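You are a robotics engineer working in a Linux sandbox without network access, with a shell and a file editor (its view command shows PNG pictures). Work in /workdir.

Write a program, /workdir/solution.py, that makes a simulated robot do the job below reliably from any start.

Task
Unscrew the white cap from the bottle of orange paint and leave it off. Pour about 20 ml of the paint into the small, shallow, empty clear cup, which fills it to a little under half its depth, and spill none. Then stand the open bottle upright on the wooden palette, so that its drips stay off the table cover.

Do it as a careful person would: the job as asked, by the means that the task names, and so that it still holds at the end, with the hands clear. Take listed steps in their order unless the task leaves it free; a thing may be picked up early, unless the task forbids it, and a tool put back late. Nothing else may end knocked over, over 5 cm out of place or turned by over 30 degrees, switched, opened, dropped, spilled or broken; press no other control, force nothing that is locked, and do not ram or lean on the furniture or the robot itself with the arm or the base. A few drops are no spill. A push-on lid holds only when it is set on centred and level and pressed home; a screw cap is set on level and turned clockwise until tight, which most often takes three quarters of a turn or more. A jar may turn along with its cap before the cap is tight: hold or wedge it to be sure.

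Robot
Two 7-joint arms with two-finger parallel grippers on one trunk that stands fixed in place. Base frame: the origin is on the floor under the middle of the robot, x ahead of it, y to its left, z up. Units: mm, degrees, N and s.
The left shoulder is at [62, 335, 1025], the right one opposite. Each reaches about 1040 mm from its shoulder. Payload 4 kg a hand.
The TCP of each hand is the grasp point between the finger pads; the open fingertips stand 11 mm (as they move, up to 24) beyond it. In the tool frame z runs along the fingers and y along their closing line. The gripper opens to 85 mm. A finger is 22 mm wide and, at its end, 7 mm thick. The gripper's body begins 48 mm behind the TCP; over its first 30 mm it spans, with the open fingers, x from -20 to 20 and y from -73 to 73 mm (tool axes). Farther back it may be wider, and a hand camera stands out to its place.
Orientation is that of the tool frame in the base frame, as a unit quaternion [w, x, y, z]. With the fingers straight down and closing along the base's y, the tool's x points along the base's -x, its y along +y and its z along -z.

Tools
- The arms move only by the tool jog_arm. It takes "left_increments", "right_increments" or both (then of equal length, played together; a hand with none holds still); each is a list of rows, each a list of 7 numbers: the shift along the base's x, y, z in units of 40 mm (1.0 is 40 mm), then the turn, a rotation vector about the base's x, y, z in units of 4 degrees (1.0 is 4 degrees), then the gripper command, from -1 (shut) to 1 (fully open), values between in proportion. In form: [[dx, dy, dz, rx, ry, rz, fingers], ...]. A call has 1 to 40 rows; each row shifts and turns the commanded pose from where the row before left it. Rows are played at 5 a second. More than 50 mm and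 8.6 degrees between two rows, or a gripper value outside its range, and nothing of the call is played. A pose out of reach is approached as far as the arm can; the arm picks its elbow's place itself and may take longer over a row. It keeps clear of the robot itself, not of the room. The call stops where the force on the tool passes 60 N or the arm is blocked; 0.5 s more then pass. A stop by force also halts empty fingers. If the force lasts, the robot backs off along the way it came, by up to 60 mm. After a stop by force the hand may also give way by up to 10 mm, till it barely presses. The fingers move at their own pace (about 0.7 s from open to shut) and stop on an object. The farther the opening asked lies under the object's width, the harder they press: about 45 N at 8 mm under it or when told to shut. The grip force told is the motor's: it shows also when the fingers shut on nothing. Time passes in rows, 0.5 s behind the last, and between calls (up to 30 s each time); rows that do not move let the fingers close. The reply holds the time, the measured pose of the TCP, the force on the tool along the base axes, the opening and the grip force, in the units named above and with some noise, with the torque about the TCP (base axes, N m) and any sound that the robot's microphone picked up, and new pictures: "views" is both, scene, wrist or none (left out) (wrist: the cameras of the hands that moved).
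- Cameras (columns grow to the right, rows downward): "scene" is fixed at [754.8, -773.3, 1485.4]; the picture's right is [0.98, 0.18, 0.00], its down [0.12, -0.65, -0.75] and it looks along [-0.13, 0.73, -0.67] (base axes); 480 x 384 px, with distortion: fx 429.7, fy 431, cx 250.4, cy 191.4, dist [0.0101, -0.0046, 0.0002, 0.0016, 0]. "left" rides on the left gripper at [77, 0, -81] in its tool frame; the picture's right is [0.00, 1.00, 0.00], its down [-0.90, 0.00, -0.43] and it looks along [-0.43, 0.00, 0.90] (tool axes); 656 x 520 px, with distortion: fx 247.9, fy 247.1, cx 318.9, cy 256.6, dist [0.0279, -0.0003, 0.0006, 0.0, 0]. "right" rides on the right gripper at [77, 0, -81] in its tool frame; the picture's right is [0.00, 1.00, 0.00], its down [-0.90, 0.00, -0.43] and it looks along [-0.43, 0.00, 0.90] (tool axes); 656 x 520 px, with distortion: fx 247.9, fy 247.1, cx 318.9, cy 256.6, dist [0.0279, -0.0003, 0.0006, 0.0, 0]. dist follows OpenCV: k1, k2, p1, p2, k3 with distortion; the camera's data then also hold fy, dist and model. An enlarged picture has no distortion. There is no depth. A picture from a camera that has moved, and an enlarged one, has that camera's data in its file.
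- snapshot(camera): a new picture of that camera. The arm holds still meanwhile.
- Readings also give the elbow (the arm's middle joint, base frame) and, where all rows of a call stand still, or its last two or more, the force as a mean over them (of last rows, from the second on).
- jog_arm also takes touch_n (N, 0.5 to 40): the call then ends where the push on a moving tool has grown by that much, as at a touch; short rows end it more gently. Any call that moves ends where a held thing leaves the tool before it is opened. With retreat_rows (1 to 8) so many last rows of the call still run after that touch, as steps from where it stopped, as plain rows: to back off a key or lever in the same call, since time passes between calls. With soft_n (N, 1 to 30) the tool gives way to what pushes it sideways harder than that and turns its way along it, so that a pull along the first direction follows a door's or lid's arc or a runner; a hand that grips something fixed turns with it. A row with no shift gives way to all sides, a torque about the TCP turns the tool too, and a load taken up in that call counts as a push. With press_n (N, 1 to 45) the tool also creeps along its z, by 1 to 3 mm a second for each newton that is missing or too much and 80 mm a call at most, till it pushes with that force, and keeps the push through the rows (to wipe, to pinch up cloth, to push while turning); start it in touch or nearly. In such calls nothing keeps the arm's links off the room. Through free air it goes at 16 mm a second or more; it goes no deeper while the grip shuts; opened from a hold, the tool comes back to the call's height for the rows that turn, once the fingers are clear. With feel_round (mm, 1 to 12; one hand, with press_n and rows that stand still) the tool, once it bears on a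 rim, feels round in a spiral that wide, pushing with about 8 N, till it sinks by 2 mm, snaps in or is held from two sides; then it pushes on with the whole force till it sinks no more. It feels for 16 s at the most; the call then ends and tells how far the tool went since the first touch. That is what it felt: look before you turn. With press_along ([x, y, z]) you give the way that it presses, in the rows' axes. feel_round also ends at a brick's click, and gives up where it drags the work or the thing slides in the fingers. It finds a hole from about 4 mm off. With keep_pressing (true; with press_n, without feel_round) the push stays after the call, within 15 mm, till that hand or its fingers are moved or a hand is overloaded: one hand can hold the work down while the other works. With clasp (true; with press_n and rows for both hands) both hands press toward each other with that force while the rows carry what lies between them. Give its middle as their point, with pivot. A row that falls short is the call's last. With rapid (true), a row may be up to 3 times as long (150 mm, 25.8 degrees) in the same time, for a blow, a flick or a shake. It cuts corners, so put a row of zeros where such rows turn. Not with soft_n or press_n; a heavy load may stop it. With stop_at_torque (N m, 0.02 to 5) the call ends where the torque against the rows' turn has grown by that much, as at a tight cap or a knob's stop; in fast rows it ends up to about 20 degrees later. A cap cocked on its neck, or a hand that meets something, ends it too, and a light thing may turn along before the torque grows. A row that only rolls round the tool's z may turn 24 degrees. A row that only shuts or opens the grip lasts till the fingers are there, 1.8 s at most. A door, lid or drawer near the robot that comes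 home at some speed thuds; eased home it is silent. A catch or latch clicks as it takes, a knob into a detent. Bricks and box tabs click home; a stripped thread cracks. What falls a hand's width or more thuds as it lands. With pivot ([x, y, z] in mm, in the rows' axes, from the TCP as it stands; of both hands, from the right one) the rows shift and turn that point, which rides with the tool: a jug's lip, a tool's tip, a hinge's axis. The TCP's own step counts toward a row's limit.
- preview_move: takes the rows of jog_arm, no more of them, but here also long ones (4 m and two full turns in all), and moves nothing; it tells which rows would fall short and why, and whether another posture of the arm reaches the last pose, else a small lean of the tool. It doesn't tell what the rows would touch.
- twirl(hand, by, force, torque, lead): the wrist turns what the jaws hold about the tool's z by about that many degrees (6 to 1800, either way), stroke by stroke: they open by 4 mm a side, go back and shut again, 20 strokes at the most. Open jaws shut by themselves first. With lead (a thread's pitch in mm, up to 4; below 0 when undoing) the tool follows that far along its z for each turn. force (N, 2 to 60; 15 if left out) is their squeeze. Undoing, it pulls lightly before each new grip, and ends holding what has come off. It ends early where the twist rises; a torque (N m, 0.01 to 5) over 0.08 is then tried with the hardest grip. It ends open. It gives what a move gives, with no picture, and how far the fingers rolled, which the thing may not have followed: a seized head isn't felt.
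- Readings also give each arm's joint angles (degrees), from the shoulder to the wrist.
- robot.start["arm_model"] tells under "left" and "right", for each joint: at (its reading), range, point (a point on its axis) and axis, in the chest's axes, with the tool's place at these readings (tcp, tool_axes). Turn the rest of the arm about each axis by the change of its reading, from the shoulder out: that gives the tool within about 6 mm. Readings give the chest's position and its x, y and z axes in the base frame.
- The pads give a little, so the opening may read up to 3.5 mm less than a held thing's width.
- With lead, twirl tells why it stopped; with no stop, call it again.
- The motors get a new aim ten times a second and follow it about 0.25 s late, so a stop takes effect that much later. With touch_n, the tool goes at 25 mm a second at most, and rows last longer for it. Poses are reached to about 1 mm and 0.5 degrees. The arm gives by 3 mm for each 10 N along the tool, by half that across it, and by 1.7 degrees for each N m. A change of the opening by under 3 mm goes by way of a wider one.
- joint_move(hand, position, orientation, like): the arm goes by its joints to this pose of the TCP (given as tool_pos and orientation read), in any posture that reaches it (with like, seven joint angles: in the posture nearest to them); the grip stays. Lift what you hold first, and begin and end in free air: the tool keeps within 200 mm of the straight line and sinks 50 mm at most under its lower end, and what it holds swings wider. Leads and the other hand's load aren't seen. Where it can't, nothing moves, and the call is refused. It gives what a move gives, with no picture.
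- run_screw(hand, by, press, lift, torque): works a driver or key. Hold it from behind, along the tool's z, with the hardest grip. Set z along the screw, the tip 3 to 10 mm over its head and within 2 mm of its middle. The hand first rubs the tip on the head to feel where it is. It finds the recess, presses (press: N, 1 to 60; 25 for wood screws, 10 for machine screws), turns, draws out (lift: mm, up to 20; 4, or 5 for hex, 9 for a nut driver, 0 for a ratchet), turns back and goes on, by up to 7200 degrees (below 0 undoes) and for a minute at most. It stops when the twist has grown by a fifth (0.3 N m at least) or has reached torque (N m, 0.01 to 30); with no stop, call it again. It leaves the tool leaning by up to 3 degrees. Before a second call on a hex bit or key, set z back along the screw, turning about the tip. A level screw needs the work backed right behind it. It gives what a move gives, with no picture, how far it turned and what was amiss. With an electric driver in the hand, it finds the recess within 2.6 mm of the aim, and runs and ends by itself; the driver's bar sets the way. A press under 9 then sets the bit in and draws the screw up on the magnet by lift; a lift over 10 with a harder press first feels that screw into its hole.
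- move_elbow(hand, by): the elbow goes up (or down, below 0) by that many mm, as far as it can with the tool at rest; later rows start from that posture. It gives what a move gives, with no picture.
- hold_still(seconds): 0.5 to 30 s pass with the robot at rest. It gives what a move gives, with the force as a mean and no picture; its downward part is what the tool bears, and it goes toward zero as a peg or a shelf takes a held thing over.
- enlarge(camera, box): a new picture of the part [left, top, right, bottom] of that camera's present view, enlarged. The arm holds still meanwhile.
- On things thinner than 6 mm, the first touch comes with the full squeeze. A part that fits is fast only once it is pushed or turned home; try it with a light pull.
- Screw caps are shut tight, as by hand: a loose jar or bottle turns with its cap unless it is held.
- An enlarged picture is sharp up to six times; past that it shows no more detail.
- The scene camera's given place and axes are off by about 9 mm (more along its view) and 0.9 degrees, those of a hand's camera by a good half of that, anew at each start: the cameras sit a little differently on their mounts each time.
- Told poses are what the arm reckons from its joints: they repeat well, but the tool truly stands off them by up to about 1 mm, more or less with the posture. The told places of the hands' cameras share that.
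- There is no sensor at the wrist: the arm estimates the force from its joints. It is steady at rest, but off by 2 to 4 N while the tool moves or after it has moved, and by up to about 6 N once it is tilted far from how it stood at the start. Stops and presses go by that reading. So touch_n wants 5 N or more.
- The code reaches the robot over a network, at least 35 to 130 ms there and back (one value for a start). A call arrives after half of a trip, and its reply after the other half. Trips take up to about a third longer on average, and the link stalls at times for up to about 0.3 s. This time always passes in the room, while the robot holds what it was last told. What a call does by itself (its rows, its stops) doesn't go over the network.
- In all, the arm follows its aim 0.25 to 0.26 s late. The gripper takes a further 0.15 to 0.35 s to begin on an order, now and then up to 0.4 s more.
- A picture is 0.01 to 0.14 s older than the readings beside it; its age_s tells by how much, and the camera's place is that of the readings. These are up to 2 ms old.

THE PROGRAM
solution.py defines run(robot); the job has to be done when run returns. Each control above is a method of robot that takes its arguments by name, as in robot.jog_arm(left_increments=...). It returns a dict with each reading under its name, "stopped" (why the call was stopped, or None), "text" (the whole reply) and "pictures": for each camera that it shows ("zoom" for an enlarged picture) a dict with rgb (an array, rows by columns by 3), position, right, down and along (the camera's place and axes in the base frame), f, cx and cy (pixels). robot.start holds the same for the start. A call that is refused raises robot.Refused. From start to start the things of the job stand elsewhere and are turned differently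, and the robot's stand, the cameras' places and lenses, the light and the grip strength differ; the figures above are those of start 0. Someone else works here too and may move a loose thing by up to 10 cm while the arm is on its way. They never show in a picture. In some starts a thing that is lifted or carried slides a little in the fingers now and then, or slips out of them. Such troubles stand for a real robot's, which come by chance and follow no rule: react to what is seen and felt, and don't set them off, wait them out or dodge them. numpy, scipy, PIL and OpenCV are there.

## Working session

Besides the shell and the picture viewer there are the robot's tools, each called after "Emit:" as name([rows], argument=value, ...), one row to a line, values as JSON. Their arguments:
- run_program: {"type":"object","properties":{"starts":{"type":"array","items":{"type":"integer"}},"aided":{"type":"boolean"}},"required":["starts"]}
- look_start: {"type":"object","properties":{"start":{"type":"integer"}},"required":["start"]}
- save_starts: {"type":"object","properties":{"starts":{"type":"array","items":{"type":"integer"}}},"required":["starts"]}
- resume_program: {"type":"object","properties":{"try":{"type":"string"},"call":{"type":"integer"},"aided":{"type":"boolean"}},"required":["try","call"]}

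Start 0 reads:
time: 0.0
left_tool_pos: [448.6, 100.2, 1120.1]
left_orientation: [0.0, 0.0, 1.0, 0.0]
left_force: [0.0, 0.0, 0.0]
left_torque: [0.0, 0.0, 0.0]
left_opening: 85.2
left_grasp_force: 0.0
left_joint angles: [17.2, 20.5, -20.7, 69.1, 7.1, 91.6, 143.5]
left_elbow: [200.0, 293.0, 1420.1]
right_tool_pos: [405.5, -216.2, 1115.6]
right_orientation: [-0.001, 0.0, 1.0, 0.0]
right_force: [0.0, 0.0, 0.0]
right_torque: [0.0, 0.0, 0.0]
right_opening: 85.2
right_grasp_force: 0.0
right_joint angles: [-16.3, 10.1, -41.7, 85.3, 6.7, 87.3, 154.7]
right_elbow: [125.2, -356.0, 1440.2]
chest position: [-0.1, 0.0, 1024.9]
chest axes: [[1.0, 0.0, 0.0], [0.0, 1.0, 0.0], [0.0, 0.0, 1.0]]
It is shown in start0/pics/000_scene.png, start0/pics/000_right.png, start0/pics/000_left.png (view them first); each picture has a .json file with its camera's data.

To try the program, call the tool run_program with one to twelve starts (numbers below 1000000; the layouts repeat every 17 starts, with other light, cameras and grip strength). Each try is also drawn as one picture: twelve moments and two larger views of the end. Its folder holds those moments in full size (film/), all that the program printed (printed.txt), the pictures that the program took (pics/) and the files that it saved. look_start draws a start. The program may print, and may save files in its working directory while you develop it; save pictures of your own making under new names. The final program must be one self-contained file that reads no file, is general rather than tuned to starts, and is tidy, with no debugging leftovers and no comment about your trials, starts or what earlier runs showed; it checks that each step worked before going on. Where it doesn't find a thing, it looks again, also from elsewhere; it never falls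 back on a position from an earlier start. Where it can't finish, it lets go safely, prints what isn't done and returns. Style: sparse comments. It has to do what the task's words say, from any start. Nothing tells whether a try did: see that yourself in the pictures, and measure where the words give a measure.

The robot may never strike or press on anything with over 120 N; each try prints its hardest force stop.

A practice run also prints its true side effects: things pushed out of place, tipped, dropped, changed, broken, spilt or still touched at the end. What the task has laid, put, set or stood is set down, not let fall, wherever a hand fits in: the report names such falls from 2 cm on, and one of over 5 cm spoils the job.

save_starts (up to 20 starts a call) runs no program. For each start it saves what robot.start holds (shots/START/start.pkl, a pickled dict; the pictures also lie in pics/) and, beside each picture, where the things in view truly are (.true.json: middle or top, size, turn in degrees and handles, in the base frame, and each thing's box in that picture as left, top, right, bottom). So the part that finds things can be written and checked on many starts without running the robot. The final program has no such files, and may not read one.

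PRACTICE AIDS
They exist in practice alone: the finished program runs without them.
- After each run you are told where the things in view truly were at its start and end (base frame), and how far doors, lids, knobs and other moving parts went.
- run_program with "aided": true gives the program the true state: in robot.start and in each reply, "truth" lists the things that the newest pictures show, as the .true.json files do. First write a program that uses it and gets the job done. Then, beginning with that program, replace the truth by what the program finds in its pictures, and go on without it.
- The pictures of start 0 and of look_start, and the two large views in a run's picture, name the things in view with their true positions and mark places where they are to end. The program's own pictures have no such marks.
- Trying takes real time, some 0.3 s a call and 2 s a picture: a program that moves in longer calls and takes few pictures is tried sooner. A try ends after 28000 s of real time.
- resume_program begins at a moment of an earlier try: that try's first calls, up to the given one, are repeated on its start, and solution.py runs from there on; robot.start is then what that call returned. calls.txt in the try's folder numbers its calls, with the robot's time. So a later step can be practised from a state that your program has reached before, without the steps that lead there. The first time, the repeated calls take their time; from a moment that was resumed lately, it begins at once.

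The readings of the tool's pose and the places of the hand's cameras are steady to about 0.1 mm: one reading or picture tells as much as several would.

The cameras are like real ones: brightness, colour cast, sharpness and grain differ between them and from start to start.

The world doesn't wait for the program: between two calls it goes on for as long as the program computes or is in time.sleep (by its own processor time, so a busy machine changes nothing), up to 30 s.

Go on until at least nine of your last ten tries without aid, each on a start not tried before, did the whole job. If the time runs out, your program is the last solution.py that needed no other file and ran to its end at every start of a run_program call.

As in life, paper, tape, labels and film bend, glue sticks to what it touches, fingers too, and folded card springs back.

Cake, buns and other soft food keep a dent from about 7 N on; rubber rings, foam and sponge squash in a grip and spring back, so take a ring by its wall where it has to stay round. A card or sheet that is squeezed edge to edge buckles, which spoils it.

```bash
cd /workdir; ls -laR . | head -50; cat start0/pics/*.json; nproc; free -g; python3 -c "import cv2, numpy, scipy; print(cv2.__version__, numpy.__version__, scipy.__version__)"
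```

```text
.:
total 16
drwxr-xr-x  4 agent agent 4096 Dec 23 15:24 .
drwxr-xr-x 22 root  root  4096 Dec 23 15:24 ..
drwxr-xr-x  2 agent agent 4096 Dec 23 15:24 pics
drwxr-xr-x  3 agent agent 4096 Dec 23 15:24 start0

./pics:
total 8
drwxr-xr-x 2 agent agent 4096 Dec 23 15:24 .
drwxr-xr-x 4 agent agent 4096 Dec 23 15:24 ..

./start0:
total 12
drwxr-xr-x 3 agent agent 4096 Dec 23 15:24 .
drwxr-xr-x 4 agent agent 4096 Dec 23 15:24 ..
drwxr-xr-x 2 agent agent 4096 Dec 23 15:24 pics

./start0/pics:
total 1216
drwxr-xr-x 2 agent agent   4096 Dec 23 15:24 .
drwxr-xr-x 3 agent agent   4096 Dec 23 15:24 ..
-rw-r--r-- 1 agent agent    269 Jan  1  1970 000_left.json
-rw-r--r-- 1 agent agent 516414 Jan  1  1970 000_left.png
-rw-r--r-- 1 agent agent    268 Jan  1  1970 000_right.json
-rw-r--r-- 1 agent agent 424703 Jan  1  1970 000_right.png
-rw-r--r-- 1 agent agent    274 Jan  1  1970 000_scene.json
-rw-r--r-- 1 agent agent 274469 Jan  1  1970 000_scene.png
{"position": [372.3, 100.3, 1202.0], "right": [0.0001, 1.0, -0.0009], "down": [0.9022, 0.0003, 0.4313], "along": [0.4313, -0.0008, -0.9022], "f": 247.9, "cx": 318.9, "cy": 256.6, "fy": 247.1, "dist": [0.0279, -0.0003, 0.0006, 0.0, 0], "model": "radial", "age_s": 0.024}{"position": [328.0, -216.7, 1197.7], "right": [0.0005, 1.0, -0.0014], "down": [0.903, 0.0002, 0.4298], "along": [0.4298, -0.0015, -0.903], "f": 247.9, "cx": 318.9, "cy": 256.6, "fy": 247.1, "dist": [0.0279, -0.0003, 0.0006, 0.0, 0], "model": "radial", "age_s": 0.053}{"position": [754.8, -773.3, 1485.4], "right": [0.9837, 0.1801, 0.0], "down": [0.1198, -0.6544, -0.7466], "along": [-0.1344, 0.7344, -0.6653], "f": 429.7, "cx": 250.4, "cy": 191.4, "fy": 431.0, "dist": [0.0101, -0.0046, 0.0002, 0.0016, 0], "model": "radial", "age_s": 0.082}2
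               total        used        free      shared  buff/cache   available
Mem:               3           0           3           0           0           3
Swap:              0           0           0
4.12.0 2.3.5 1.16.1
```

View /workdir/start0/pics/000_scene.png

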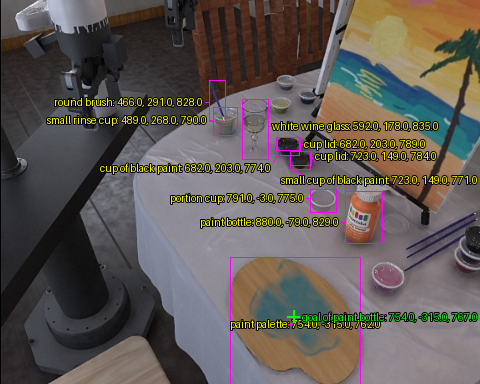

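View /workdir/start0/pics/000_right.png

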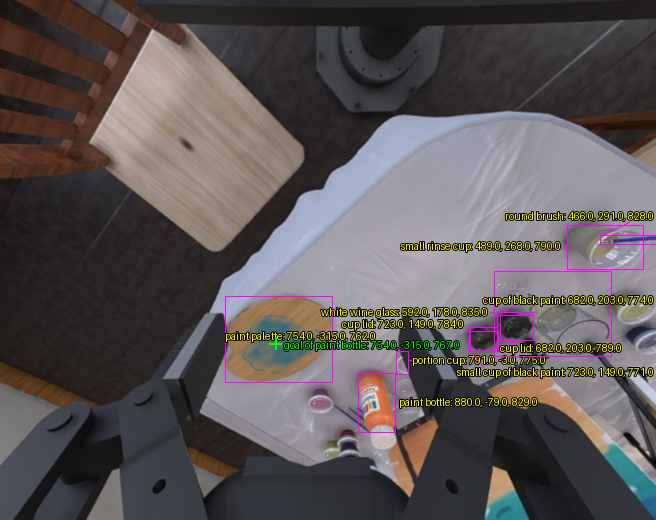

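View /workdir/start0/pics/000_left.png

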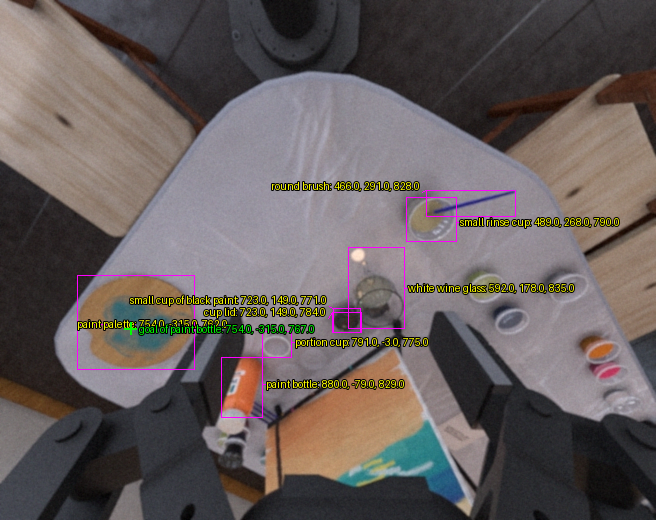

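Emit:
save_starts(starts=[0,1,2,3,4,5,6,7,8,9,10,11,12,13,14,15,16])

```text
shots/0: start.pkl, pics/000_scene.true.json, pics/000_right.true.json, pics/000_left.true.json
shots/1: start.pkl, pics/000_scene.true.json, pics/000_right.true.json, pics/000_left.true.json
shots/2: start.pkl, pics/000_scene.true.json, pics/000_right.true.json, pics/000_left.true.json
shots/3: start.pkl, pics/000_scene.true.json, pics/000_right.true.json, pics/000_left.true.json
shots/4: start.pkl, 
shots/5: start.pkl, 
shots/6: start.pkl, pics/000_scene.true.json, pics/000_right.true.json, pics/000_left.true.json
shots/7: start.pkl, pics/000_scene.true.json, pics/000_right.true.json, pics/000_left.true.json
shots/8: start.pkl, pics/000_scene.true.json, pics/000_right.true.json, pics/000_left.true.json
shots/9: start.pkl, pics/000_scene.true.json, pics/000_right.true.json, pics/000_left.true.json
shots/10: start.pkl, pics/000_scene.true.json, pics/000_right.true.json, pics/000_left.true.json
shots/11: start.pkl, pics/000_scene.true.json, pics/000_right.true.json, pics/000_left.true.json
shots/12: start.pkl, pics/000_scene.true.json, pics/000_right.true.json, pics/000_left.true.json
shots/13: start.pkl, pics/000_scene.true.json, pics/000_right.true.json, pics/000_left.true.json
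shots/14: start.pkl, pics/000_scene.true.json, pics/000_right.true.json, pics/000_left.true.json
shots/15: start.pkl, pics/000_scene.true.json, pics/000_right.true.json, pics/000_left.true.json
shots/16: start.pkl, pics/000_scene.true.json, pics/000_right.true.json, pics/000_left.true.json
```

```bash
cd /workdir; ls -R shots/0 shots/4; cat shots/0/pics/000_scene.true.json; echo; python3 -c "
import pickle
s=pickle.load(open('shots/0/start.pkl','rb'))
for k,v in s.items():
    if k=='pictures':
        for c,p in v.items(): print(c,{a:(b if a!='rgb' else b.shape) for a,b in p.items()})
    else: print(k,':',v)
"
```

```text
shots/0:
pics
start.pkl

shots/0/pics:
000_left.json
000_left.png
000_left.true.json
000_right.json
000_right.png
000_right.true.json
000_scene.json
000_scene.png
000_scene.true.json

shots/4:
pics
start.pkl

shots/4/pics:
000_left.json
000_left.png
000_right.json
000_right.png
000_scene.json
000_scene.png
{"time_s": 0.0, "things": [{"name": "paint bottle", "centre": [880.0, -79.0, 829.0], "size": [63.0, 63.0, 138.0], "yaw": -34.0, "tilt": 0, "foot_top_z": [760.0, 898.0], "box": [345, 191, 382, 243]}, {"name": "portion cup", "centre": [791.0, -3.0, 775.0], "size": [58.0, 55.0, 29.0], "yaw": -156.0, "tilt": 0, "foot_top_z": [760.0, 789.0], "box": [310, 189, 336, 212]}, {"name": "paint palette", "centre": [754.0, -315.0, 762.0], "size": [300.0, 215.0, 4.0], "yaw": -47.0, "tilt": 0, "foot_top_z": [760.0, 764.0], "box": [230, 257, 360, 386]}, {"name": "white wine glass", "centre": [592.0, 178.0, 835.0], "size": [68.0, 68.0, 150.0], "yaw": 135.0, "tilt": 0, "foot_top_z": [760.0, 910.0], "box": [242, 99, 268, 159]}, {"name": "round brush", "centre": [466.0, 291.0, 828.0], "size": [160.0, 7.0, 6.0], "yaw": -45.0, "tilt": 51, "foot_top_z": [763.0, 892.0], "box":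 [209, 80, 225, 121]}, {"name": "small rinse cup", "centre": [489.0, 268.0, 790.0], "size": [68.0, 68.0, 61.0], "yaw": 135.0, "tilt": 0, "foot_top_z": [760.0, 821.0], "box": [213, 107, 237, 135]}, {"name": "cup lid", "centre": [682.0, 203.0, 789.0], "size": [64.0, 64.0, 2.0], "yaw": 58.0, "tilt": 0, "foot_top_z": [788.0, 789.0], "box": [276, 137, 300, 150]}, {"name": "cup of black paint", "centre": [682.0, 203.0, 774.0], "size": [57.0, 54.0, 27.0], "yaw": 58.0, "tilt": 0, "foot_top_z": [760.0, 787.0], "box": [277, 137, 299, 155]}, {"name": "cup lid", "centre": [723.0, 149.0, 784.0], "size": [58.0, 58.0, 2.0], "yaw": 22.0, "tilt": 0, "foot_top_z": [783.0, 785.0], "box": [290, 151, 311, 165]}, {"name": "small cup of black paint", "centre": [723.0, 149.0, 771.0], "size": [51.0, 48.0, 23.0], "yaw": 22.0, "tilt": 0, "foot_top_z": [760.0, 783.0], "box": [290, 151, 310, 169]}]}
stopped : None
text : time: 0.0
left_tool_pos: [448.6, 100.2, 1120.1]
left_orientation: [0.0, 0.0, 1.0, 0.0]
left_force: [0.0, 0.0, 0.0]
left_torque: [0.0, 0.0, 0.0]
left_opening: 85.2
left_grasp_force: 0.0
left_joint angles: [17.2, 20.5, -20.7, 69.1, 7.1, 91.6, 143.5]
left_elbow: [200.0, 293.0, 1420.1]
right_tool_pos: [405.5, -216.2, 1115.6]
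right_orientation: [-0.001, 0.0, 1.0, 0.0]
right_force: [0.0, 0.0, 0.0]
right_torque: [0.0, 0.0, 0.0]
right_opening: 85.2
right_grasp_force: 0.0
right_joint angles: [-16.3, 10.1, -41.7, 85.3, 6.7, 87.3, 154.7]
right_elbow: [125.2, -356.0, 1440.2]
chest position: [-0.1, 0.0, 1024.9]
chest axes: [[1.0, 0.0, 0.0], [0.0, 1.0, 0.0], [0.0, 0.0, 1.0]]
time : 0.0
left_tool_pos : [448.6, 100.2, 1120.1]
left_orientation : [0.0, 0.0, 1.0, 0.0]
left_force : [0.0, 0.0, 0.0]
left_torque : [0.0, 0.0, 0.0]
left_opening : 85.2
left_grasp_force : 0.0
left_joint angles : [17.2, 20.5, -20.7, 69.1, 7.1, 91.6, 143.5]
left_elbow : [200.0, 293.0, 1420.1]
right_tool_pos : [405.5, -216.2, 1115.6]
right_orientation : [-0.001, 0.0, 1.0, 0.0]
right_force : [0.0, 0.0, 0.0]
right_torque : [0.0, 0.0, 0.0]
right_opening : 85.2
right_grasp_force : 0.0
right_joint angles : [-16.3, 10.1, -41.7, 85.3, 6.7, 87.3, 154.7]
right_elbow : [125.2, -356.0, 1440.2]
chest position : [-0.1, 0.0, 1024.9]
chest axes : [[1.0, 0.0, 0.0], [0.0, 1.0, 0.0], [0.0, 0.0, 1.0]]
scene {'position': array([ 754.8, -773.3, 1485.4]), 'right': array([0.9837, 0.1801, 0.    ]), 'down': array([ 0.1198, -0.6544, -0.7466]), 'along': array([-0.1344,  0.7344, -0.6653]), 'f': 429.7, 'cx': 250.4, 'cy': 191.4, 'fy': 431.0, 'dist': array([ 0.0101, -0.0046,  0.0002,  0.0016,  0.    ]), 'model': 'radial', 'age_s': 0.082, 'rgb': (384, 480, 3)}
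right {'position': array([ 328. , -216.7, 1197.7]), 'right': array([ 5.0e-04,  1.0e+00, -1.4e-03]), 'down': array([9.030e-01, 2.000e-04, 4.298e-01]), 'along': array([ 0.4298, -0.0015, -0.903 ]), 'f': 247.9, 'cx': 318.9, 'cy': 256.6, 'fy': 247.1, 'dist': array([ 0.0279, -0.0003,  0.0006,  0.    ,  0.    ]), 'model': 'radial', 'age_s': 0.053, 'rgb': (520, 656, 3)}
left {'position': array([ 372.3,  100.3, 1202. ]), 'right': array([ 1.e-04,  1.e+00, -9.e-04]), 'down': array([9.022e-01, 3.000e-04, 4.313e-01]), 'along': array([ 4.313e-01, -8.000e-04, -9.022e-01]), 'f': 247.9, 'cx': 318.9, 'cy': 256.6, 'fy': 247.1, 'dist': array([ 0.0279, -0.0003,  0.0006,  0.    ,  0.    ]), 'model': 'radial', 'age_s': 0.024, 'rgb': (520, 656, 3)}
arm_model : {'left': {'at': [17.23, 20.45, -20.67, 69.11, 7.08, 91.64, 143.51], 'range': [[-175.0, 175.0], [-126.0, 126.0], [-175.0, 175.0], [2.0, 145.0], [-175.0, 175.0], [-117.0, 117.0], [-175.0, 175.0]], 'point': [[60.0, 330.0, -128.4], [61.6, 335.1, 0.0], [133.7, 319.4, 197.1], [200.1, 292.6, 395.0], [363.8, 163.6, 401.8], [448.8, 100.5, 404.9], [448.7, 100.3, 237.4]], 'axis': [[0.0, 0.0, -1.0], [0.2963, 0.9551, 0.0], [0.3337, -0.1035, 0.937], [0.5931, 0.7956, -0.1233], [0.8036, -0.5945, 0.0288], [0.5948, 0.8039, -0.0001], [0.0, -0.0002, -1.0]], 'slides': [False, False, False, False, False, False, False], 'tcp': [448.7, 100.3, 95.4], 'tool_axes': [[-1.0, 0.0001, 0.0], [0.0001, 1.0, -0.0002], [0.0, -0.0002, -1.0]]}, 'right': {'at': [-16.32, 10.09, -41.68, 85.26, 6.67, 87.29, 154.72], 'range': [[-175.0, 175.0], [-126.0, 126.0], [-175.0, 175.0], [2.0, 145.0], [-175.0, 175.0], [-117.0, 117.0], [-175.0, 175.0]], 'point': [[60.0, -330.0, -128.4], [58.5, -335.2, 0.0], [92.1, -351.6, 207.1], [124.8, -356.3, 415.0], [310.4, -261.7, 405.5], [406.0, -216.4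, 400.3], [405.7, -216.3, 232.9]], 'axis': [[0.0, 0.0, 1.0], [0.2809, 0.9597, 0.0], [-0.1682, 0.0492, -0.9845], [-0.4184, 0.9007, 0.1165], [-0.9034, -0.426, 0.0491], [-0.4265, 0.9045, 0.0005], [0.0019, 0.0003, 1.0]], 'slides': [False, False, False, False, False, False, False], 'tcp': [405.4, -216.4, 90.8], 'tool_axes': [[-1.0, 0.0006, 0.0019], [0.0006, 1.0, -0.0003], [-0.0019, -0.0003, -1.0]]}}
```

```bash
cd /workdir; cat > ov.py <<'E'
import json,glob,pickle,numpy as np,cv2,os
for s in range(17):
    th={}
    for f in glob.glob(f'shots/{s}/pics/*.true.json'):
        for t in json.load(open(f))['things']:
            th[(t['name'],tuple(t['centre']))]=t
    st=pickle.load(open(f'shots/{s}/start.pkl','rb'))
    print('---',s, st['left_tool_pos'],st['right_tool_pos'],st['chest position'], st['pictures']['scene']['position'], st['pictures']['scene']['along'])
    for k,t in sorted(th.items()):
        print('   ',t['name'],t['centre'],t['size'],t['yaw'],t['foot_top_z'], {a:b for a,b in t.items() if a not in('name','centre','size','yaw','foot_top_z','tilt','box')})
ims=[cv2.imread(f'shots/{s}/pics/000_scene.png') for s in range(17)]
for i,m in enumerate(ims): cv2.putText(m,str(i),(5,25),0,0.9,(0,255,0),2)
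ims.append(np.zeros_like(ims[0]))
cv2.imwrite('m1.png',np.vstack([np.hstack(ims[i*3:i*3+3]) for i in range(3)]))
cv2.imwrite('m2.png',np.vstack([np.hstack(ims[9+i*3:9+i*3+3]) for i in range(3)]))
E
python3 ov.py
```

```text
--- 0 [448.6, 100.2, 1120.1] [405.5, -216.2, 1115.6] [-0.1, 0.0, 1024.9] [ 754.8 -773.3 1485.4] [-0.1344  0.7344 -0.6653]
    cup lid [682.0, 203.0, 789.0] [64.0, 64.0, 2.0] 58.0 [788.0, 789.0] {}
    cup lid [723.0, 149.0, 784.0] [58.0, 58.0, 2.0] 22.0 [783.0, 785.0] {}
    cup of black paint [682.0, 203.0, 774.0] [57.0, 54.0, 27.0] 58.0 [760.0, 787.0] {}
    paint bottle [880.0, -79.0, 829.0] [63.0, 63.0, 138.0] -34.0 [760.0, 898.0] {}
    paint palette [754.0, -315.0, 762.0] [300.0, 215.0, 4.0] -47.0 [760.0, 764.0] {}
    portion cup [791.0, -3.0, 775.0] [58.0, 55.0, 29.0] -156.0 [760.0, 789.0] {}
    round brush [466.0, 291.0, 828.0] [160.0, 7.0, 6.0] -45.0 [763.0, 892.0] {}
    small cup of black paint [723.0, 149.0, 771.0] [51.0, 48.0, 23.0] 22.0 [760.0, 783.0] {}
    small rinse cup [489.0, 268.0, 790.0] [68.0, 68.0, 61.0] 135.0 [760.0, 821.0] {}
    white wine glass [592.0, 178.0, 835.0] [68.0, 68.0, 150.0] 135.0 [760.0, 910.0] {}
--- 1 [424.9, 176.6, 1132.4] [507.2, -195.6, 1050.3] [-0.1, -0.0, 1024.6] [1097.4 -681.9 1389. ] [-0.4622  0.6684 -0.5828]
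    bottle cap [826.0, 27.0, 892.0] [49.0, 49.0, 18.0] 163.0 [883.0, 901.0] {}
    paint bottle [826.0, 27.0, 829.0] [63.0, 63.0, 138.0] 163.0 [760.0, 898.0] {}
    paint palette [806.0, -255.0, 762.0] [300.0, 215.0, 4.0] 135.0 [760.0, 764.0] {}
    portion cup [705.0, 95.0, 775.0] [58.0, 55.0, 29.0] -175.0 [760.0, 789.0] {}
    round brush [501.0, 326.0, 828.0] [160.0, 7.0, 6.0] -45.0 [763.0, 892.0] {}
    small rinse cup [524.0, 303.0, 790.0] [68.0, 68.0, 61.0] 135.0 [760.0, 821.0] {}
    white wine glass [627.0, 213.0, 835.0] [68.0, 68.0, 150.0] 135.0 [760.0, 910.0] {}
--- 2 [436.9, 144.4, 1135.9] [402.4, -221.9, 1110.3] [0.2, 0.1, 1024.8] [1085.6 -690.9 1463.1] [-0.4993  0.587  -0.6373]
    bottle cap [689.0, -62.0, 892.0] [49.0, 49.0, 18.0] 130.0 [883.0, 901.0] {}
    paint bottle [689.0, -62.0, 829.0] [63.0, 63.0, 138.0] 130.0 [760.0, 898.0] {}
    paint palette [806.0, -255.0, 762.0] [300.0, 215.0, 4.0] 135.0 [760.0, 764.0] {}
    portion cup [565.0, 138.0, 775.0] [58.0, 55.0, 29.0] 127.0 [760.0, 789.0] {}
    round brush [501.0, 326.0, 828.0] [160.0, 7.0, 6.0] -45.0 [763.0, 892.0] {}
    small rinse cup [524.0, 303.0, 790.0] [68.0, 68.0, 61.0] 135.0 [760.0, 821.0] {}
    white wine glass [627.0, 213.0, 835.0] [68.0, 68.0, 150.0] 135.0 [760.0, 910.0] {}
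--- 3 [427.4, 171.9, 1090.9] [452.8, -300.9, 1109.3] [0.0, -0.1, 1024.8] [  107.4 -1103.7  1586.1] [ 0.4435  0.7437 -0.5002]
    bottle cap [655.0, -54.0, 892.0] [49.0, 49.0, 18.0] 134.0 [883.0, 901.0] {}
    cup lid [717.0, 238.0, 789.0] [64.0, 64.0, 2.0] 58.0 [788.0, 789.0] {}
    cup of black paint [717.0, 238.0, 774.0] [57.0, 54.0, 27.0] 58.0 [760.0, 787.0] {}
    paint bottle [655.0, -54.0, 829.0] [63.0, 63.0, 138.0] 134.0 [760.0, 898.0] {}
    paint palette [774.0, -308.0, 762.0] [300.0, 215.0, 4.0] -44.0 [760.0, 764.0] {}
    portion cup [567.0, 136.0, 775.0] [58.0, 55.0, 29.0] -127.0 [760.0, 789.0] {}
    round brush [501.0, 326.0, 828.0] [160.0, 7.0, 6.0] -45.0 [763.0, 892.0] {}
    small rinse cup [524.0, 303.0, 790.0] [68.0, 68.0, 61.0] 135.0 [760.0, 821.0] {}
    white wine glass [627.0, 213.0, 835.0] [68.0, 68.0, 150.0] 135.0 [760.0, 910.0] {}
--- 4 [488.6, 239.9, 1034.9] [437.4, -141.3, 1109.5] [-0.0, -0.1, 1024.8] [1043.6 -687.6 1483.6] [-0.4212  0.6317 -0.6507]
--- 5 [510.6, 186.9, 1045.6] [469.1, -274.0, 1054.4] [-0.1, -0.2, 1024.7] [1349.6 -519.2 1363.7] [-0.7089  0.3877 -0.5892]
--- 6 [435.6, 148.0, 1100.6] [406.4, -214.0, 1123.8] [0.0, -0.1, 1024.8] [ 118.7 -603.4 1470.8] [ 0.5479  0.5717 -0.6107]
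    bottle cap [654.0, -121.0, 892.0] [49.0, 49.0, 18.0] 118.0 [883.0, 901.0] {}
    cup lid [682.0, 203.0, 789.0] [64.0, 64.0, 2.0] 58.0 [788.0, 789.0] {}
    cup lid [723.0, 149.0, 784.0] [58.0, 58.0, 2.0] 22.0 [783.0, 785.0] {}
    cup of black paint [682.0, 203.0, 774.0] [57.0, 54.0, 27.0] 58.0 [760.0, 787.0] {}
    paint bottle [654.0, -121.0, 829.0] [63.0, 63.0, 138.0] 118.0 [760.0, 898.0] {}
    paint palette [771.0, -290.0, 762.0] [300.0, 215.0, 4.0] 135.0 [760.0, 764.0] {}
    portion cup [634.0, 79.0, 775.0] [58.0, 55.0, 29.0] 18.0 [760.0, 789.0] {}
    round brush [466.0, 291.0, 828.0] [160.0, 7.0, 6.0] -45.0 [763.0, 892.0] {}
    small cup of black paint [723.0, 149.0, 771.0] [51.0, 48.0, 23.0] 22.0 [760.0, 783.0] {}
    small rinse cup [489.0, 268.0, 790.0] [68.0, 68.0, 61.0] 135.0 [760.0, 821.0] {}
    white wine glass [592.0, 178.0, 835.0] [68.0, 68.0, 150.0] 135.0 [760.0, 910.0] {}
--- 7 [454.9, -70.9, 1033.7] [368.9, -542.4, 1097.5] [0.1, -0.1, 1024.7] [ 924.7 -210.7 1687.5] [-0.5236 -0.2353 -0.8188]
    bottle cap [480.0, -342.0, 892.0] [49.0, 49.0, 18.0] 108.0 [883.0, 901.0] {}
    paint bottle [480.0, -342.0, 829.0] [63.0, 63.0, 138.0] 108.0 [760.0, 898.0] {}
    paint palette [440.0, -750.0, 762.0] [300.0, 215.0, 4.0] 90.0 [760.0, 764.0] {}
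    portion cup [666.0, -540.0, 775.0] [58.0, 55.0, 29.0] -30.0 [760.0, 789.0] {}
    round brush [635.0, -124.0, 828.0] [160.0, 7.0, 6.0] -90.0 [763.0, 892.0] {}
    small rinse cup [635.0, -156.0, 790.0] [68.0, 68.0, 61.0] 90.0 [760.0, 821.0] {}
    white wine glass [644.0, -293.0, 835.0] [68.0, 68.0, 150.0] 90.0 [760.0, 910.0] {}
--- 8 [428.5, 166.6, 1096.4] [425.0, -175.8, 1100.1] [0.0, -0.1, 1024.9] [  943.2 -1056.4  1592.3] [-0.2459  0.7859 -0.5674]
    cup lid [717.0, 238.0, 789.0] [64.0, 64.0, 2.0] 58.0 [788.0, 789.0] {}
    cup of black paint [717.0, 238.0, 774.0] [57.0, 54.0, 27.0] 58.0 [760.0, 787.0] {}
    paint bottle [835.0, -47.0, 829.0] [63.0, 63.0, 138.0] -24.0 [760.0, 898.0] {}
    paint palette [756.0, -262.0, 762.0] [300.0, 215.0, 4.0] -46.0 [760.0, 764.0] {}
    portion cup [698.0, 54.0, 775.0] [58.0, 55.0, 29.0] -45.0 [760.0, 789.0] {}
    round brush [501.0, 326.0, 828.0] [160.0, 7.0, 6.0] -45.0 [763.0, 892.0] {}
    small rinse cup [524.0, 303.0, 790.0] [68.0, 68.0, 61.0] 135.0 [760.0, 821.0] {}
    white wine glass [627.0, 213.0, 835.0] [68.0, 68.0, 150.0] 135.0 [760.0, 910.0] {}
--- 9 [452.2, 84.0, 1047.6] [443.0, -315.2, 1103.2] [-0.1, -0.1, 1024.7] [ 769.6 -862.8 1454.9] [-0.0936  0.7958 -0.5983]
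    cup lid [753.0, 203.0, 789.0] [64.0, 64.0, 2.0] 58.0 [788.0, 789.0] {}
    cup lid [793.0, 149.0, 784.0] [58.0, 58.0, 2.0] 22.0 [783.0, 785.0] {}
    cup of black paint [753.0, 203.0, 774.0] [57.0, 54.0, 27.0] 58.0 [760.0, 787.0] {}
    paint bottle [933.0, -105.0, 829.0] [63.0, 63.0, 138.0] -75.0 [760.0, 898.0] {}
    paint palette [841.0, -290.0, 762.0] [300.0, 215.0, 4.0] 135.0 [760.0, 764.0] {}
    portion cup [647.0, -1.0, 775.0] [58.0, 55.0, 29.0] 45.0 [760.0, 789.0] {}
    round brush [537.0, 291.0, 828.0] [160.0, 7.0, 6.0] -45.0 [763.0, 892.0] {}
    small cup of black paint [793.0, 149.0, 771.0] [51.0, 48.0, 23.0] 22.0 [760.0, 783.0] {}
    small rinse cup [559.0, 268.0, 790.0] [68.0, 68.0, 61.0] 135.0 [760.0, 821.0] {}
    white wine glass [662.0, 178.0, 835.0] [68.0, 68.0, 150.0] 135.0 [760.0, 910.0] {}
--- 10 [375.0, -34.6, 1052.4] [389.5, -490.9, 1138.9] [0.1, -0.1, 1024.9] [  172.3 -1130.   1490.4] [ 0.2456  0.7008 -0.6698]
    bottle cap [554.0, -512.0, 892.0] [49.0, 49.0, 18.0] -172.0 [883.0, 901.0] {}
    paint bottle [554.0, -512.0, 829.0] [63.0, 63.0, 138.0] -172.0 [760.0, 898.0] {}
    paint palette [366.0, -702.0, 762.0] [300.0, 215.0, 4.0] 90.0 [760.0, 764.0] {}
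    portion cup [510.0, -234.0, 775.0] [58.0, 55.0, 29.0] 68.0 [760.0, 789.0] {}
    round brush [585.0, -74.0, 828.0] [160.0, 7.0, 6.0] -90.0 [763.0, 892.0] {}
    small rinse cup [585.0, -106.0, 790.0] [68.0, 68.0, 61.0] 90.0 [760.0, 821.0] {}
    sunset painting [815.0, -510.0, 1030.0] [406.0, 446.0, 16.0] -89.0 [813.0, 1248.0] {}
    white wine glass [594.0, -242.0, 835.0] [68.0, 68.0, 150.0] 90.0 [760.0, 910.0] {}
--- 11 [370.6, -65.7, 1139.4] [430.9, -579.5, 1114.6] [0.0, 0.0, 1024.6] [  140.7 -1109.9  1435.1] [ 0.3674  0.6783 -0.6363]
    bottle cap [648.0, -546.0, 892.0] [49.0, 49.0, 18.0] -84.0 [883.0, 901.0] {}
    cup lid [614.0, -807.0, 791.0] [65.0, 65.0, 2.0] -25.0 [790.0, 791.0] {}
    paint bottle [648.0, -546.0, 829.0] [63.0, 63.0, 138.0] -84.0 [760.0, 898.0] {}
    paint palette [422.0, -689.0, 762.0] [300.0, 215.0, 4.0] -90.0 [760.0, 764.0] {}
    portion cup [547.0, -419.0, 775.0] [58.0, 55.0, 29.0] -166.0 [760.0, 789.0] {}
    round brush [635.0, -124.0, 828.0] [160.0, 7.0, 6.0] -90.0 [763.0, 892.0] {}
    small rinse cup [635.0, -156.0, 790.0] [68.0, 68.0, 61.0] 90.0 [760.0, 821.0] {}
    sunset painting [865.0, -560.0, 1030.0] [406.0, 446.0, 16.0] -89.0 [813.0, 1248.0] {}
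--- 12 [459.9, -11.0, 1139.4] [392.0, -489.2, 1134.6] [-0.1, 0.1, 1024.9] [ 837.7 -850.5 1671.6] [-0.3845  0.4328 -0.8154]
    bottle cap [682.0, -449.0, 892.0] [49.0, 49.0, 18.0] -6.0 [883.0, 901.0] {}
    paint bottle [682.0, -449.0, 829.0] [63.0, 63.0, 138.0] -6.0 [760.0, 898.0] {}
    paint palette [440.0, -700.0, 762.0] [300.0, 215.0, 4.0] 90.0 [760.0, 764.0] {}
    portion cup [533.0, -378.0, 775.0] [58.0, 55.0, 29.0] 48.0 [760.0, 789.0] {}
    round brush [635.0, -74.0, 828.0] [160.0, 7.0, 6.0] -90.0 [763.0, 892.0] {}
    small rinse cup [635.0, -106.0, 790.0] [68.0, 68.0, 61.0] 90.0 [760.0, 821.0] {}
    white wine glass [644.0, -242.0, 835.0] [68.0, 68.0, 150.0] 90.0 [760.0, 910.0] {}
--- 13 [430.4, 162.0, 1094.8] [489.8, -236.4, 1035.3] [0.2, 0.1, 1025.0] [ 815.5 -854.2 1462. ] [-0.0894  0.787  -0.6104]
    bottle cap [757.0, 2.0, 892.0] [49.0, 49.0, 18.0] -6.0 [883.0, 901.0] {}
    cup lid [753.0, 203.0, 789.0] [64.0, 64.0, 2.0] 58.0 [788.0, 789.0] {}
    paint bottle [757.0, 2.0, 829.0] [63.0, 63.0, 138.0] -6.0 [760.0, 898.0] {}
    paint palette [818.0, -332.0, 762.0] [300.0, 215.0, 4.0] 142.0 [760.0, 764.0] {}
    portion cup [602.0, 43.0, 775.0] [58.0, 55.0, 29.0] 158.0 [760.0, 789.0] {}
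    round brush [537.0, 291.0, 828.0] [160.0, 7.0, 6.0] -45.0 [763.0, 892.0] {}
    small rinse cup [559.0, 268.0, 790.0] [68.0, 68.0, 61.0] 135.0 [760.0, 821.0] {}
    white wine glass [662.0, 178.0, 835.0] [68.0, 68.0, 150.0] 135.0 [760.0, 910.0] {}
--- 14 [434.8, 152.1, 1136.7] [388.9, -245.8, 1106.8] [0.1, -0.0, 1024.8] [1019.8 -554.2 1363.8] [-0.5645  0.5888 -0.5785]
    cup lid [647.0, 238.0, 789.0] [64.0, 64.0, 2.0] 58.0 [788.0, 789.0] {}
    cup lid [687.0, 184.0, 784.0] [58.0, 58.0, 2.0] 22.0 [783.0, 785.0] {}
    cup of black paint [647.0, 238.0, 774.0] [57.0, 54.0, 27.0] 58.0 [760.0, 787.0] {}
    paint bottle [800.0, -54.0, 829.0] [63.0, 63.0, 138.0] 20.0 [760.0, 898.0] {}
    paint palette [600.0, -189.0, 762.0] [300.0, 215.0, 4.0] -37.0 [760.0, 764.0] {}
    portion cup [503.0, 40.0, 775.0] [58.0, 55.0, 29.0] 32.0 [760.0, 789.0] {}
    round brush [431.0, 326.0, 828.0] [160.0, 7.0, 6.0] -45.0 [763.0, 892.0] {}
    small cup of black paint [687.0, 184.0, 771.0] [51.0, 48.0, 23.0] 22.0 [760.0, 783.0] {}
    small rinse cup [453.0, 303.0, 790.0] [68.0, 68.0, 61.0] 135.0 [760.0, 821.0] {}
    white wine glass [556.0, 213.0, 835.0] [68.0, 68.0, 150.0] 135.0 [760.0, 910.0] {}
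--- 15 [425.3, 174.9, 1097.2] [416.0, -197.2, 1076.5] [-0.1, -0.2, 1024.7] [1454.3 -571.5 1767.3] [-0.5952  0.3779 -0.7092]
    bottle cap [718.0, 112.0, 892.0] [49.0, 49.0, 18.0] 56.0 [883.0, 901.0] {}
    paint bottle [718.0, 112.0, 829.0] [63.0, 63.0, 138.0] 56.0 [760.0, 898.0] {}
    paint palette [819.0, -276.0, 762.0] [300.0, 215.0, 4.0] 133.0 [760.0, 764.0] {}
    portion cup [849.0, 56.0, 775.0] [58.0, 55.0, 29.0] -139.0 [760.0, 789.0] {}
    round brush [572.0, 326.0, 828.0] [160.0, 7.0, 6.0] -45.0 [763.0, 892.0] {}
    small rinse cup [595.0, 303.0, 790.0] [68.0, 68.0, 61.0] 135.0 [760.0, 821.0] {}
    white wine glass [698.0, 213.0, 835.0] [68.0, 68.0, 150.0] 135.0 [760.0, 910.0] {}
--- 16 [431.9, 159.9, 1090.9] [394.4, -236.0, 1110.3] [0.0, 0.1, 1024.8] [ 889.8 -861.5 1408.6] [-0.2606  0.7934 -0.5501]
    bottle cap [691.0, -71.0, 892.0] [49.0, 49.0, 18.0] -158.0 [883.0, 901.0] {}
    cup lid [717.0, 238.0, 789.0] [64.0, 64.0, 2.0] 58.0 [788.0, 789.0] {}
    cup lid [758.0, 184.0, 784.0] [58.0, 58.0, 2.0] 22.0 [783.0, 785.0] {}
    cup of black paint [717.0, 238.0, 774.0] [57.0, 54.0, 27.0] 58.0 [760.0, 787.0] {}
    paint bottle [691.0, -71.0, 829.0] [63.0, 63.0, 138.0] -158.0 [760.0, 898.0] {}
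    paint palette [806.0, -255.0, 762.0] [300.0, 215.0, 4.0] 135.0 [760.0, 764.0] {}
    portion cup [610.0, 69.0, 775.0] [58.0, 55.0, 29.0] 84.0 [760.0, 789.0] {}
    round brush [501.0, 326.0, 828.0] [160.0, 7.0, 6.0] -45.0 [763.0, 892.0] {}
    small rinse cup [524.0, 303.0, 790.0] [68.0, 68.0, 61.0] 135.0 [760.0, 821.0] {}
    white wine glass [627.0, 213.0, 835.0] [68.0, 68.0, 150.0] 135.0 [760.0, 910.0] {}
```

View /workdir/m1.png

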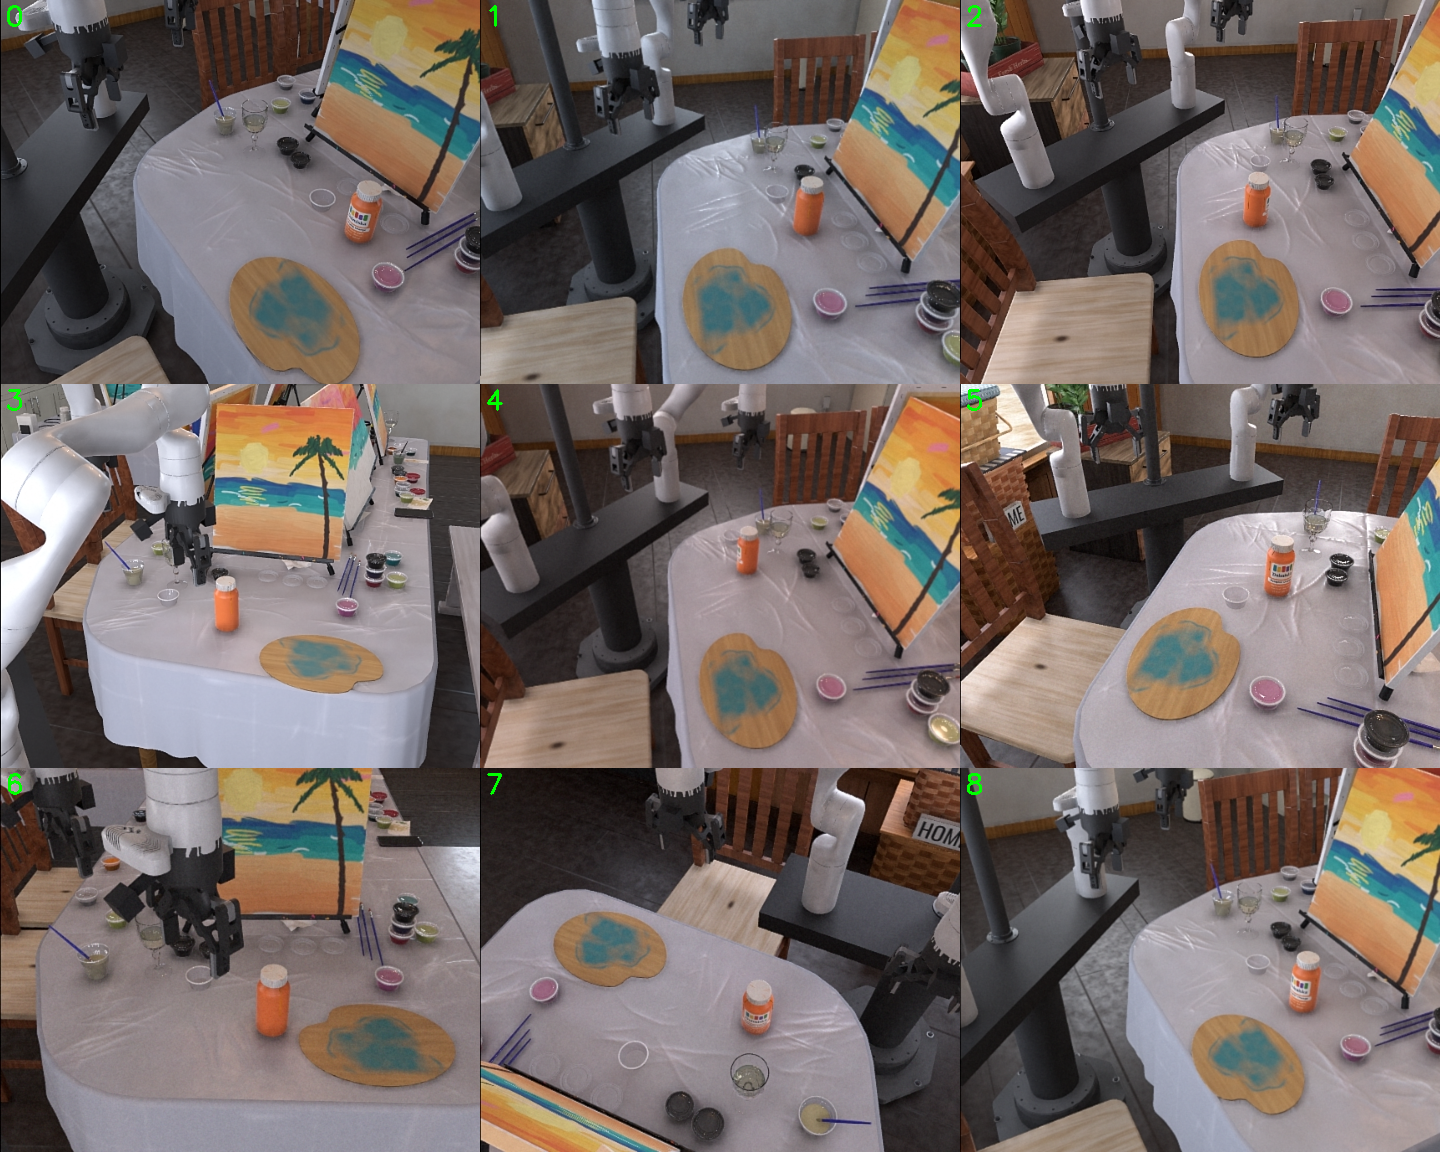

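View /workdir/m2.png

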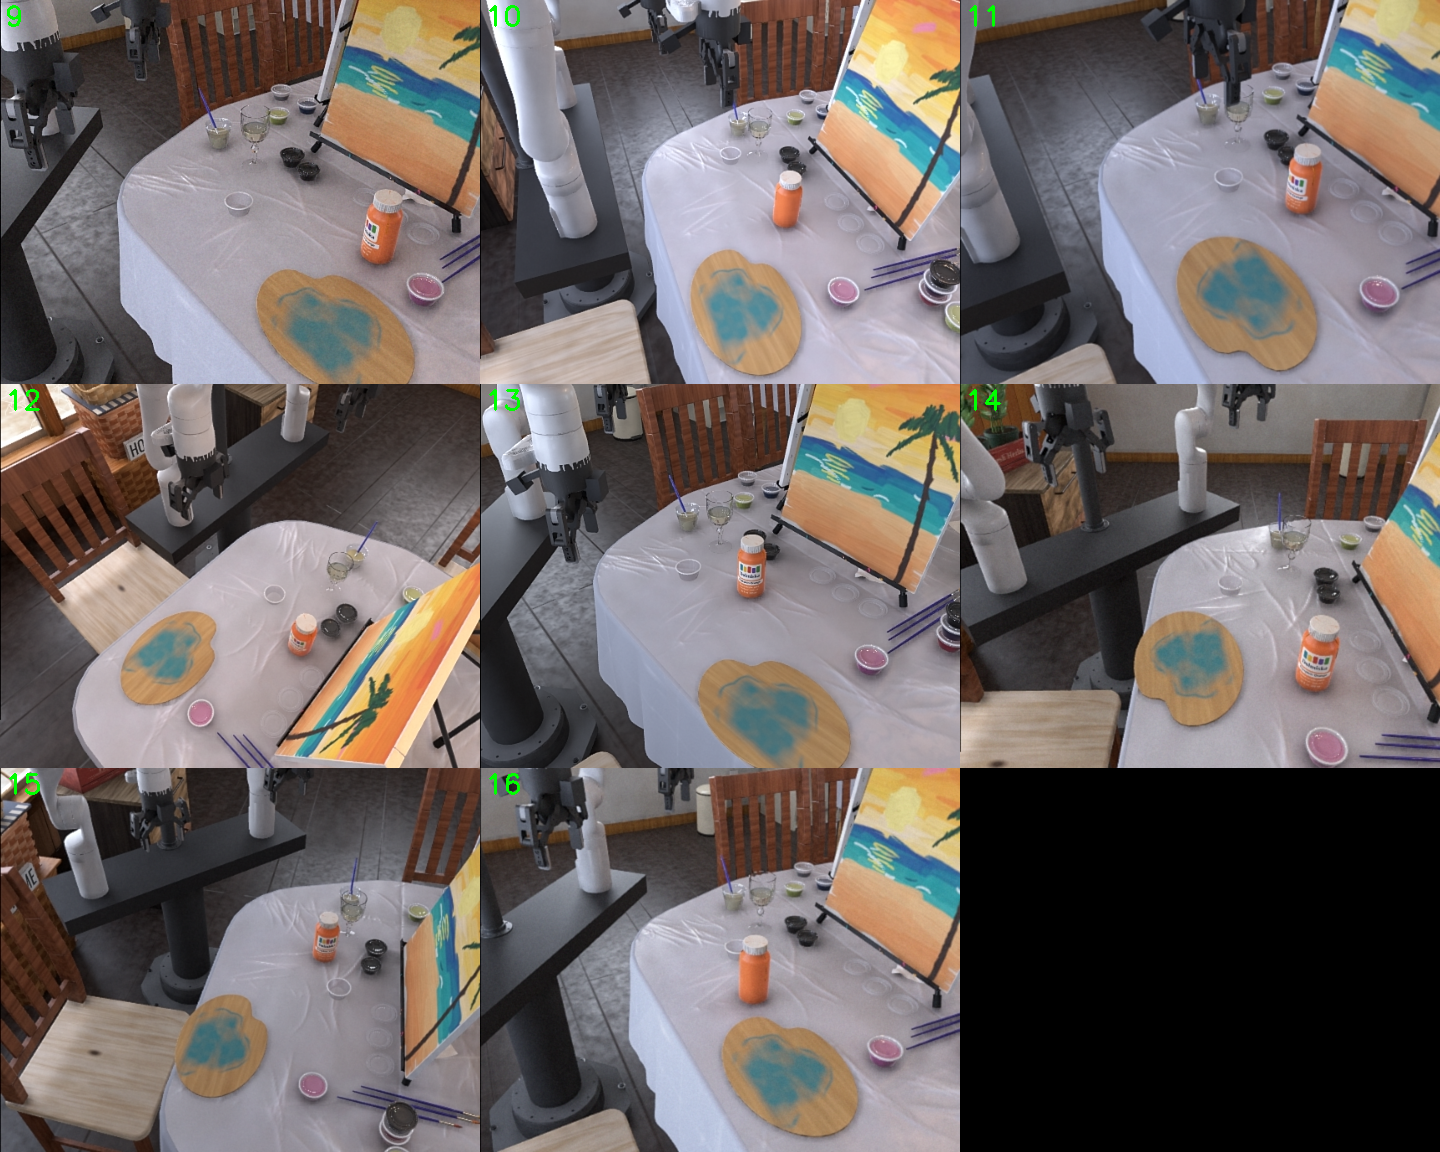

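```bash
cd /workdir; cat > solution.py <<'E'
import numpy as np, os, sys, time
from scipy.spatial.transform import Rotation as Rot

def pose(r, h):
    q = r[h+'_orientation']
    return np.array(r[h+'_tool_pos'], float), Rot.from_quat([q[1], q[2], q[3], q[0]]).as_matrix()

def frame(az, pitch):
    a, p = np.radians([az, pitch])
    z = np.array([np.cos(a)*np.cos(p), np.sin(a)*np.cos(p), -np.sin(p)])
    y = np.array([np.sin(a), -np.cos(a), 0.])
    return np.column_stack([np.cross(y, z), y, z])

def rows(p0, R0, p1, R1, g, step=40, turn=8):
    w = np.degrees(Rot.from_matrix(R1 @ R0.T).as_rotvec())
    d = np.array(p1) - p0
    n = int(max(1, np.ceil(np.linalg.norm(d)/step), np.ceil(np.linalg.norm(w)/turn)))
    return [[*(d/n/40), *(w/n/4), g]]*n

def proj(pic, p):
    d = np.array(p) - pic['position']
    z = d @ pic['along']
    return pic['cx'] + pic['f']*(d @ pic['right'])/z, pic['cy'] + pic['f']*(d @ pic['down'])/z

def run(robot):
    print(os.getcwd(), os.listdir('.'), sys.version)
    print([a for a in dir(robot) if not a.startswith('_')])
    r = robot.start
    print(r.get('truth'))
    sc = r['pictures']['scene']
    T = {t['name']: t for t in r['truth']} if isinstance(r.get('truth'), list) else {}
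    for c, w in (([689, -62, 829], 40), ([565, 138, 775], 32)):
        u, v = proj(sc, c)
        z = robot.enlarge(camera='scene', box=[int(u-w*1.25), int(v-w), int(u+w*1.25), int(v+w)])
        print(z['text'], {k: (v if k != 'rgb' else v.shape) for k, v in z['pictures']['zoom'].items()}, list(z))
    p, R = pose(r, 'right')
    for az, pit in ((30, 15), (60, 15)):
        rr = rows(p, R, [560, -150, 1000], frame(az, pit), 1)
        print(len(rr))
        z = robot.preview_move(right_increments=rr)
        print({k: v for k, v in z.items() if k != 'pictures'})
    try:
        z = robot.joint_move(hand='right', position=[560, -150, 1000], orientation=list(np.roll(Rot.from_matrix(frame(35, 15)).as_quat(), 1)))
        print(z['text'])
    except robot.Refused as e:
        print('refused', e)
    z = robot.snapshot(camera='right'); print(z['text'])
    z = robot.snapshot(camera='scene'); print(z['text'])
    z = robot.snapshot(camera='left'); print(z['text'])
    z = robot.hold_still(seconds=0.5); print(z['text'])
    u, v = proj(sc, [500, -190, 1030])
    w = 70
    z = robot.enlarge(camera='scene', box=[int(u-w*1.25), int(v-w), int(u+w*1.25), int(v+w)])
E
```

```text
(no output)
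```

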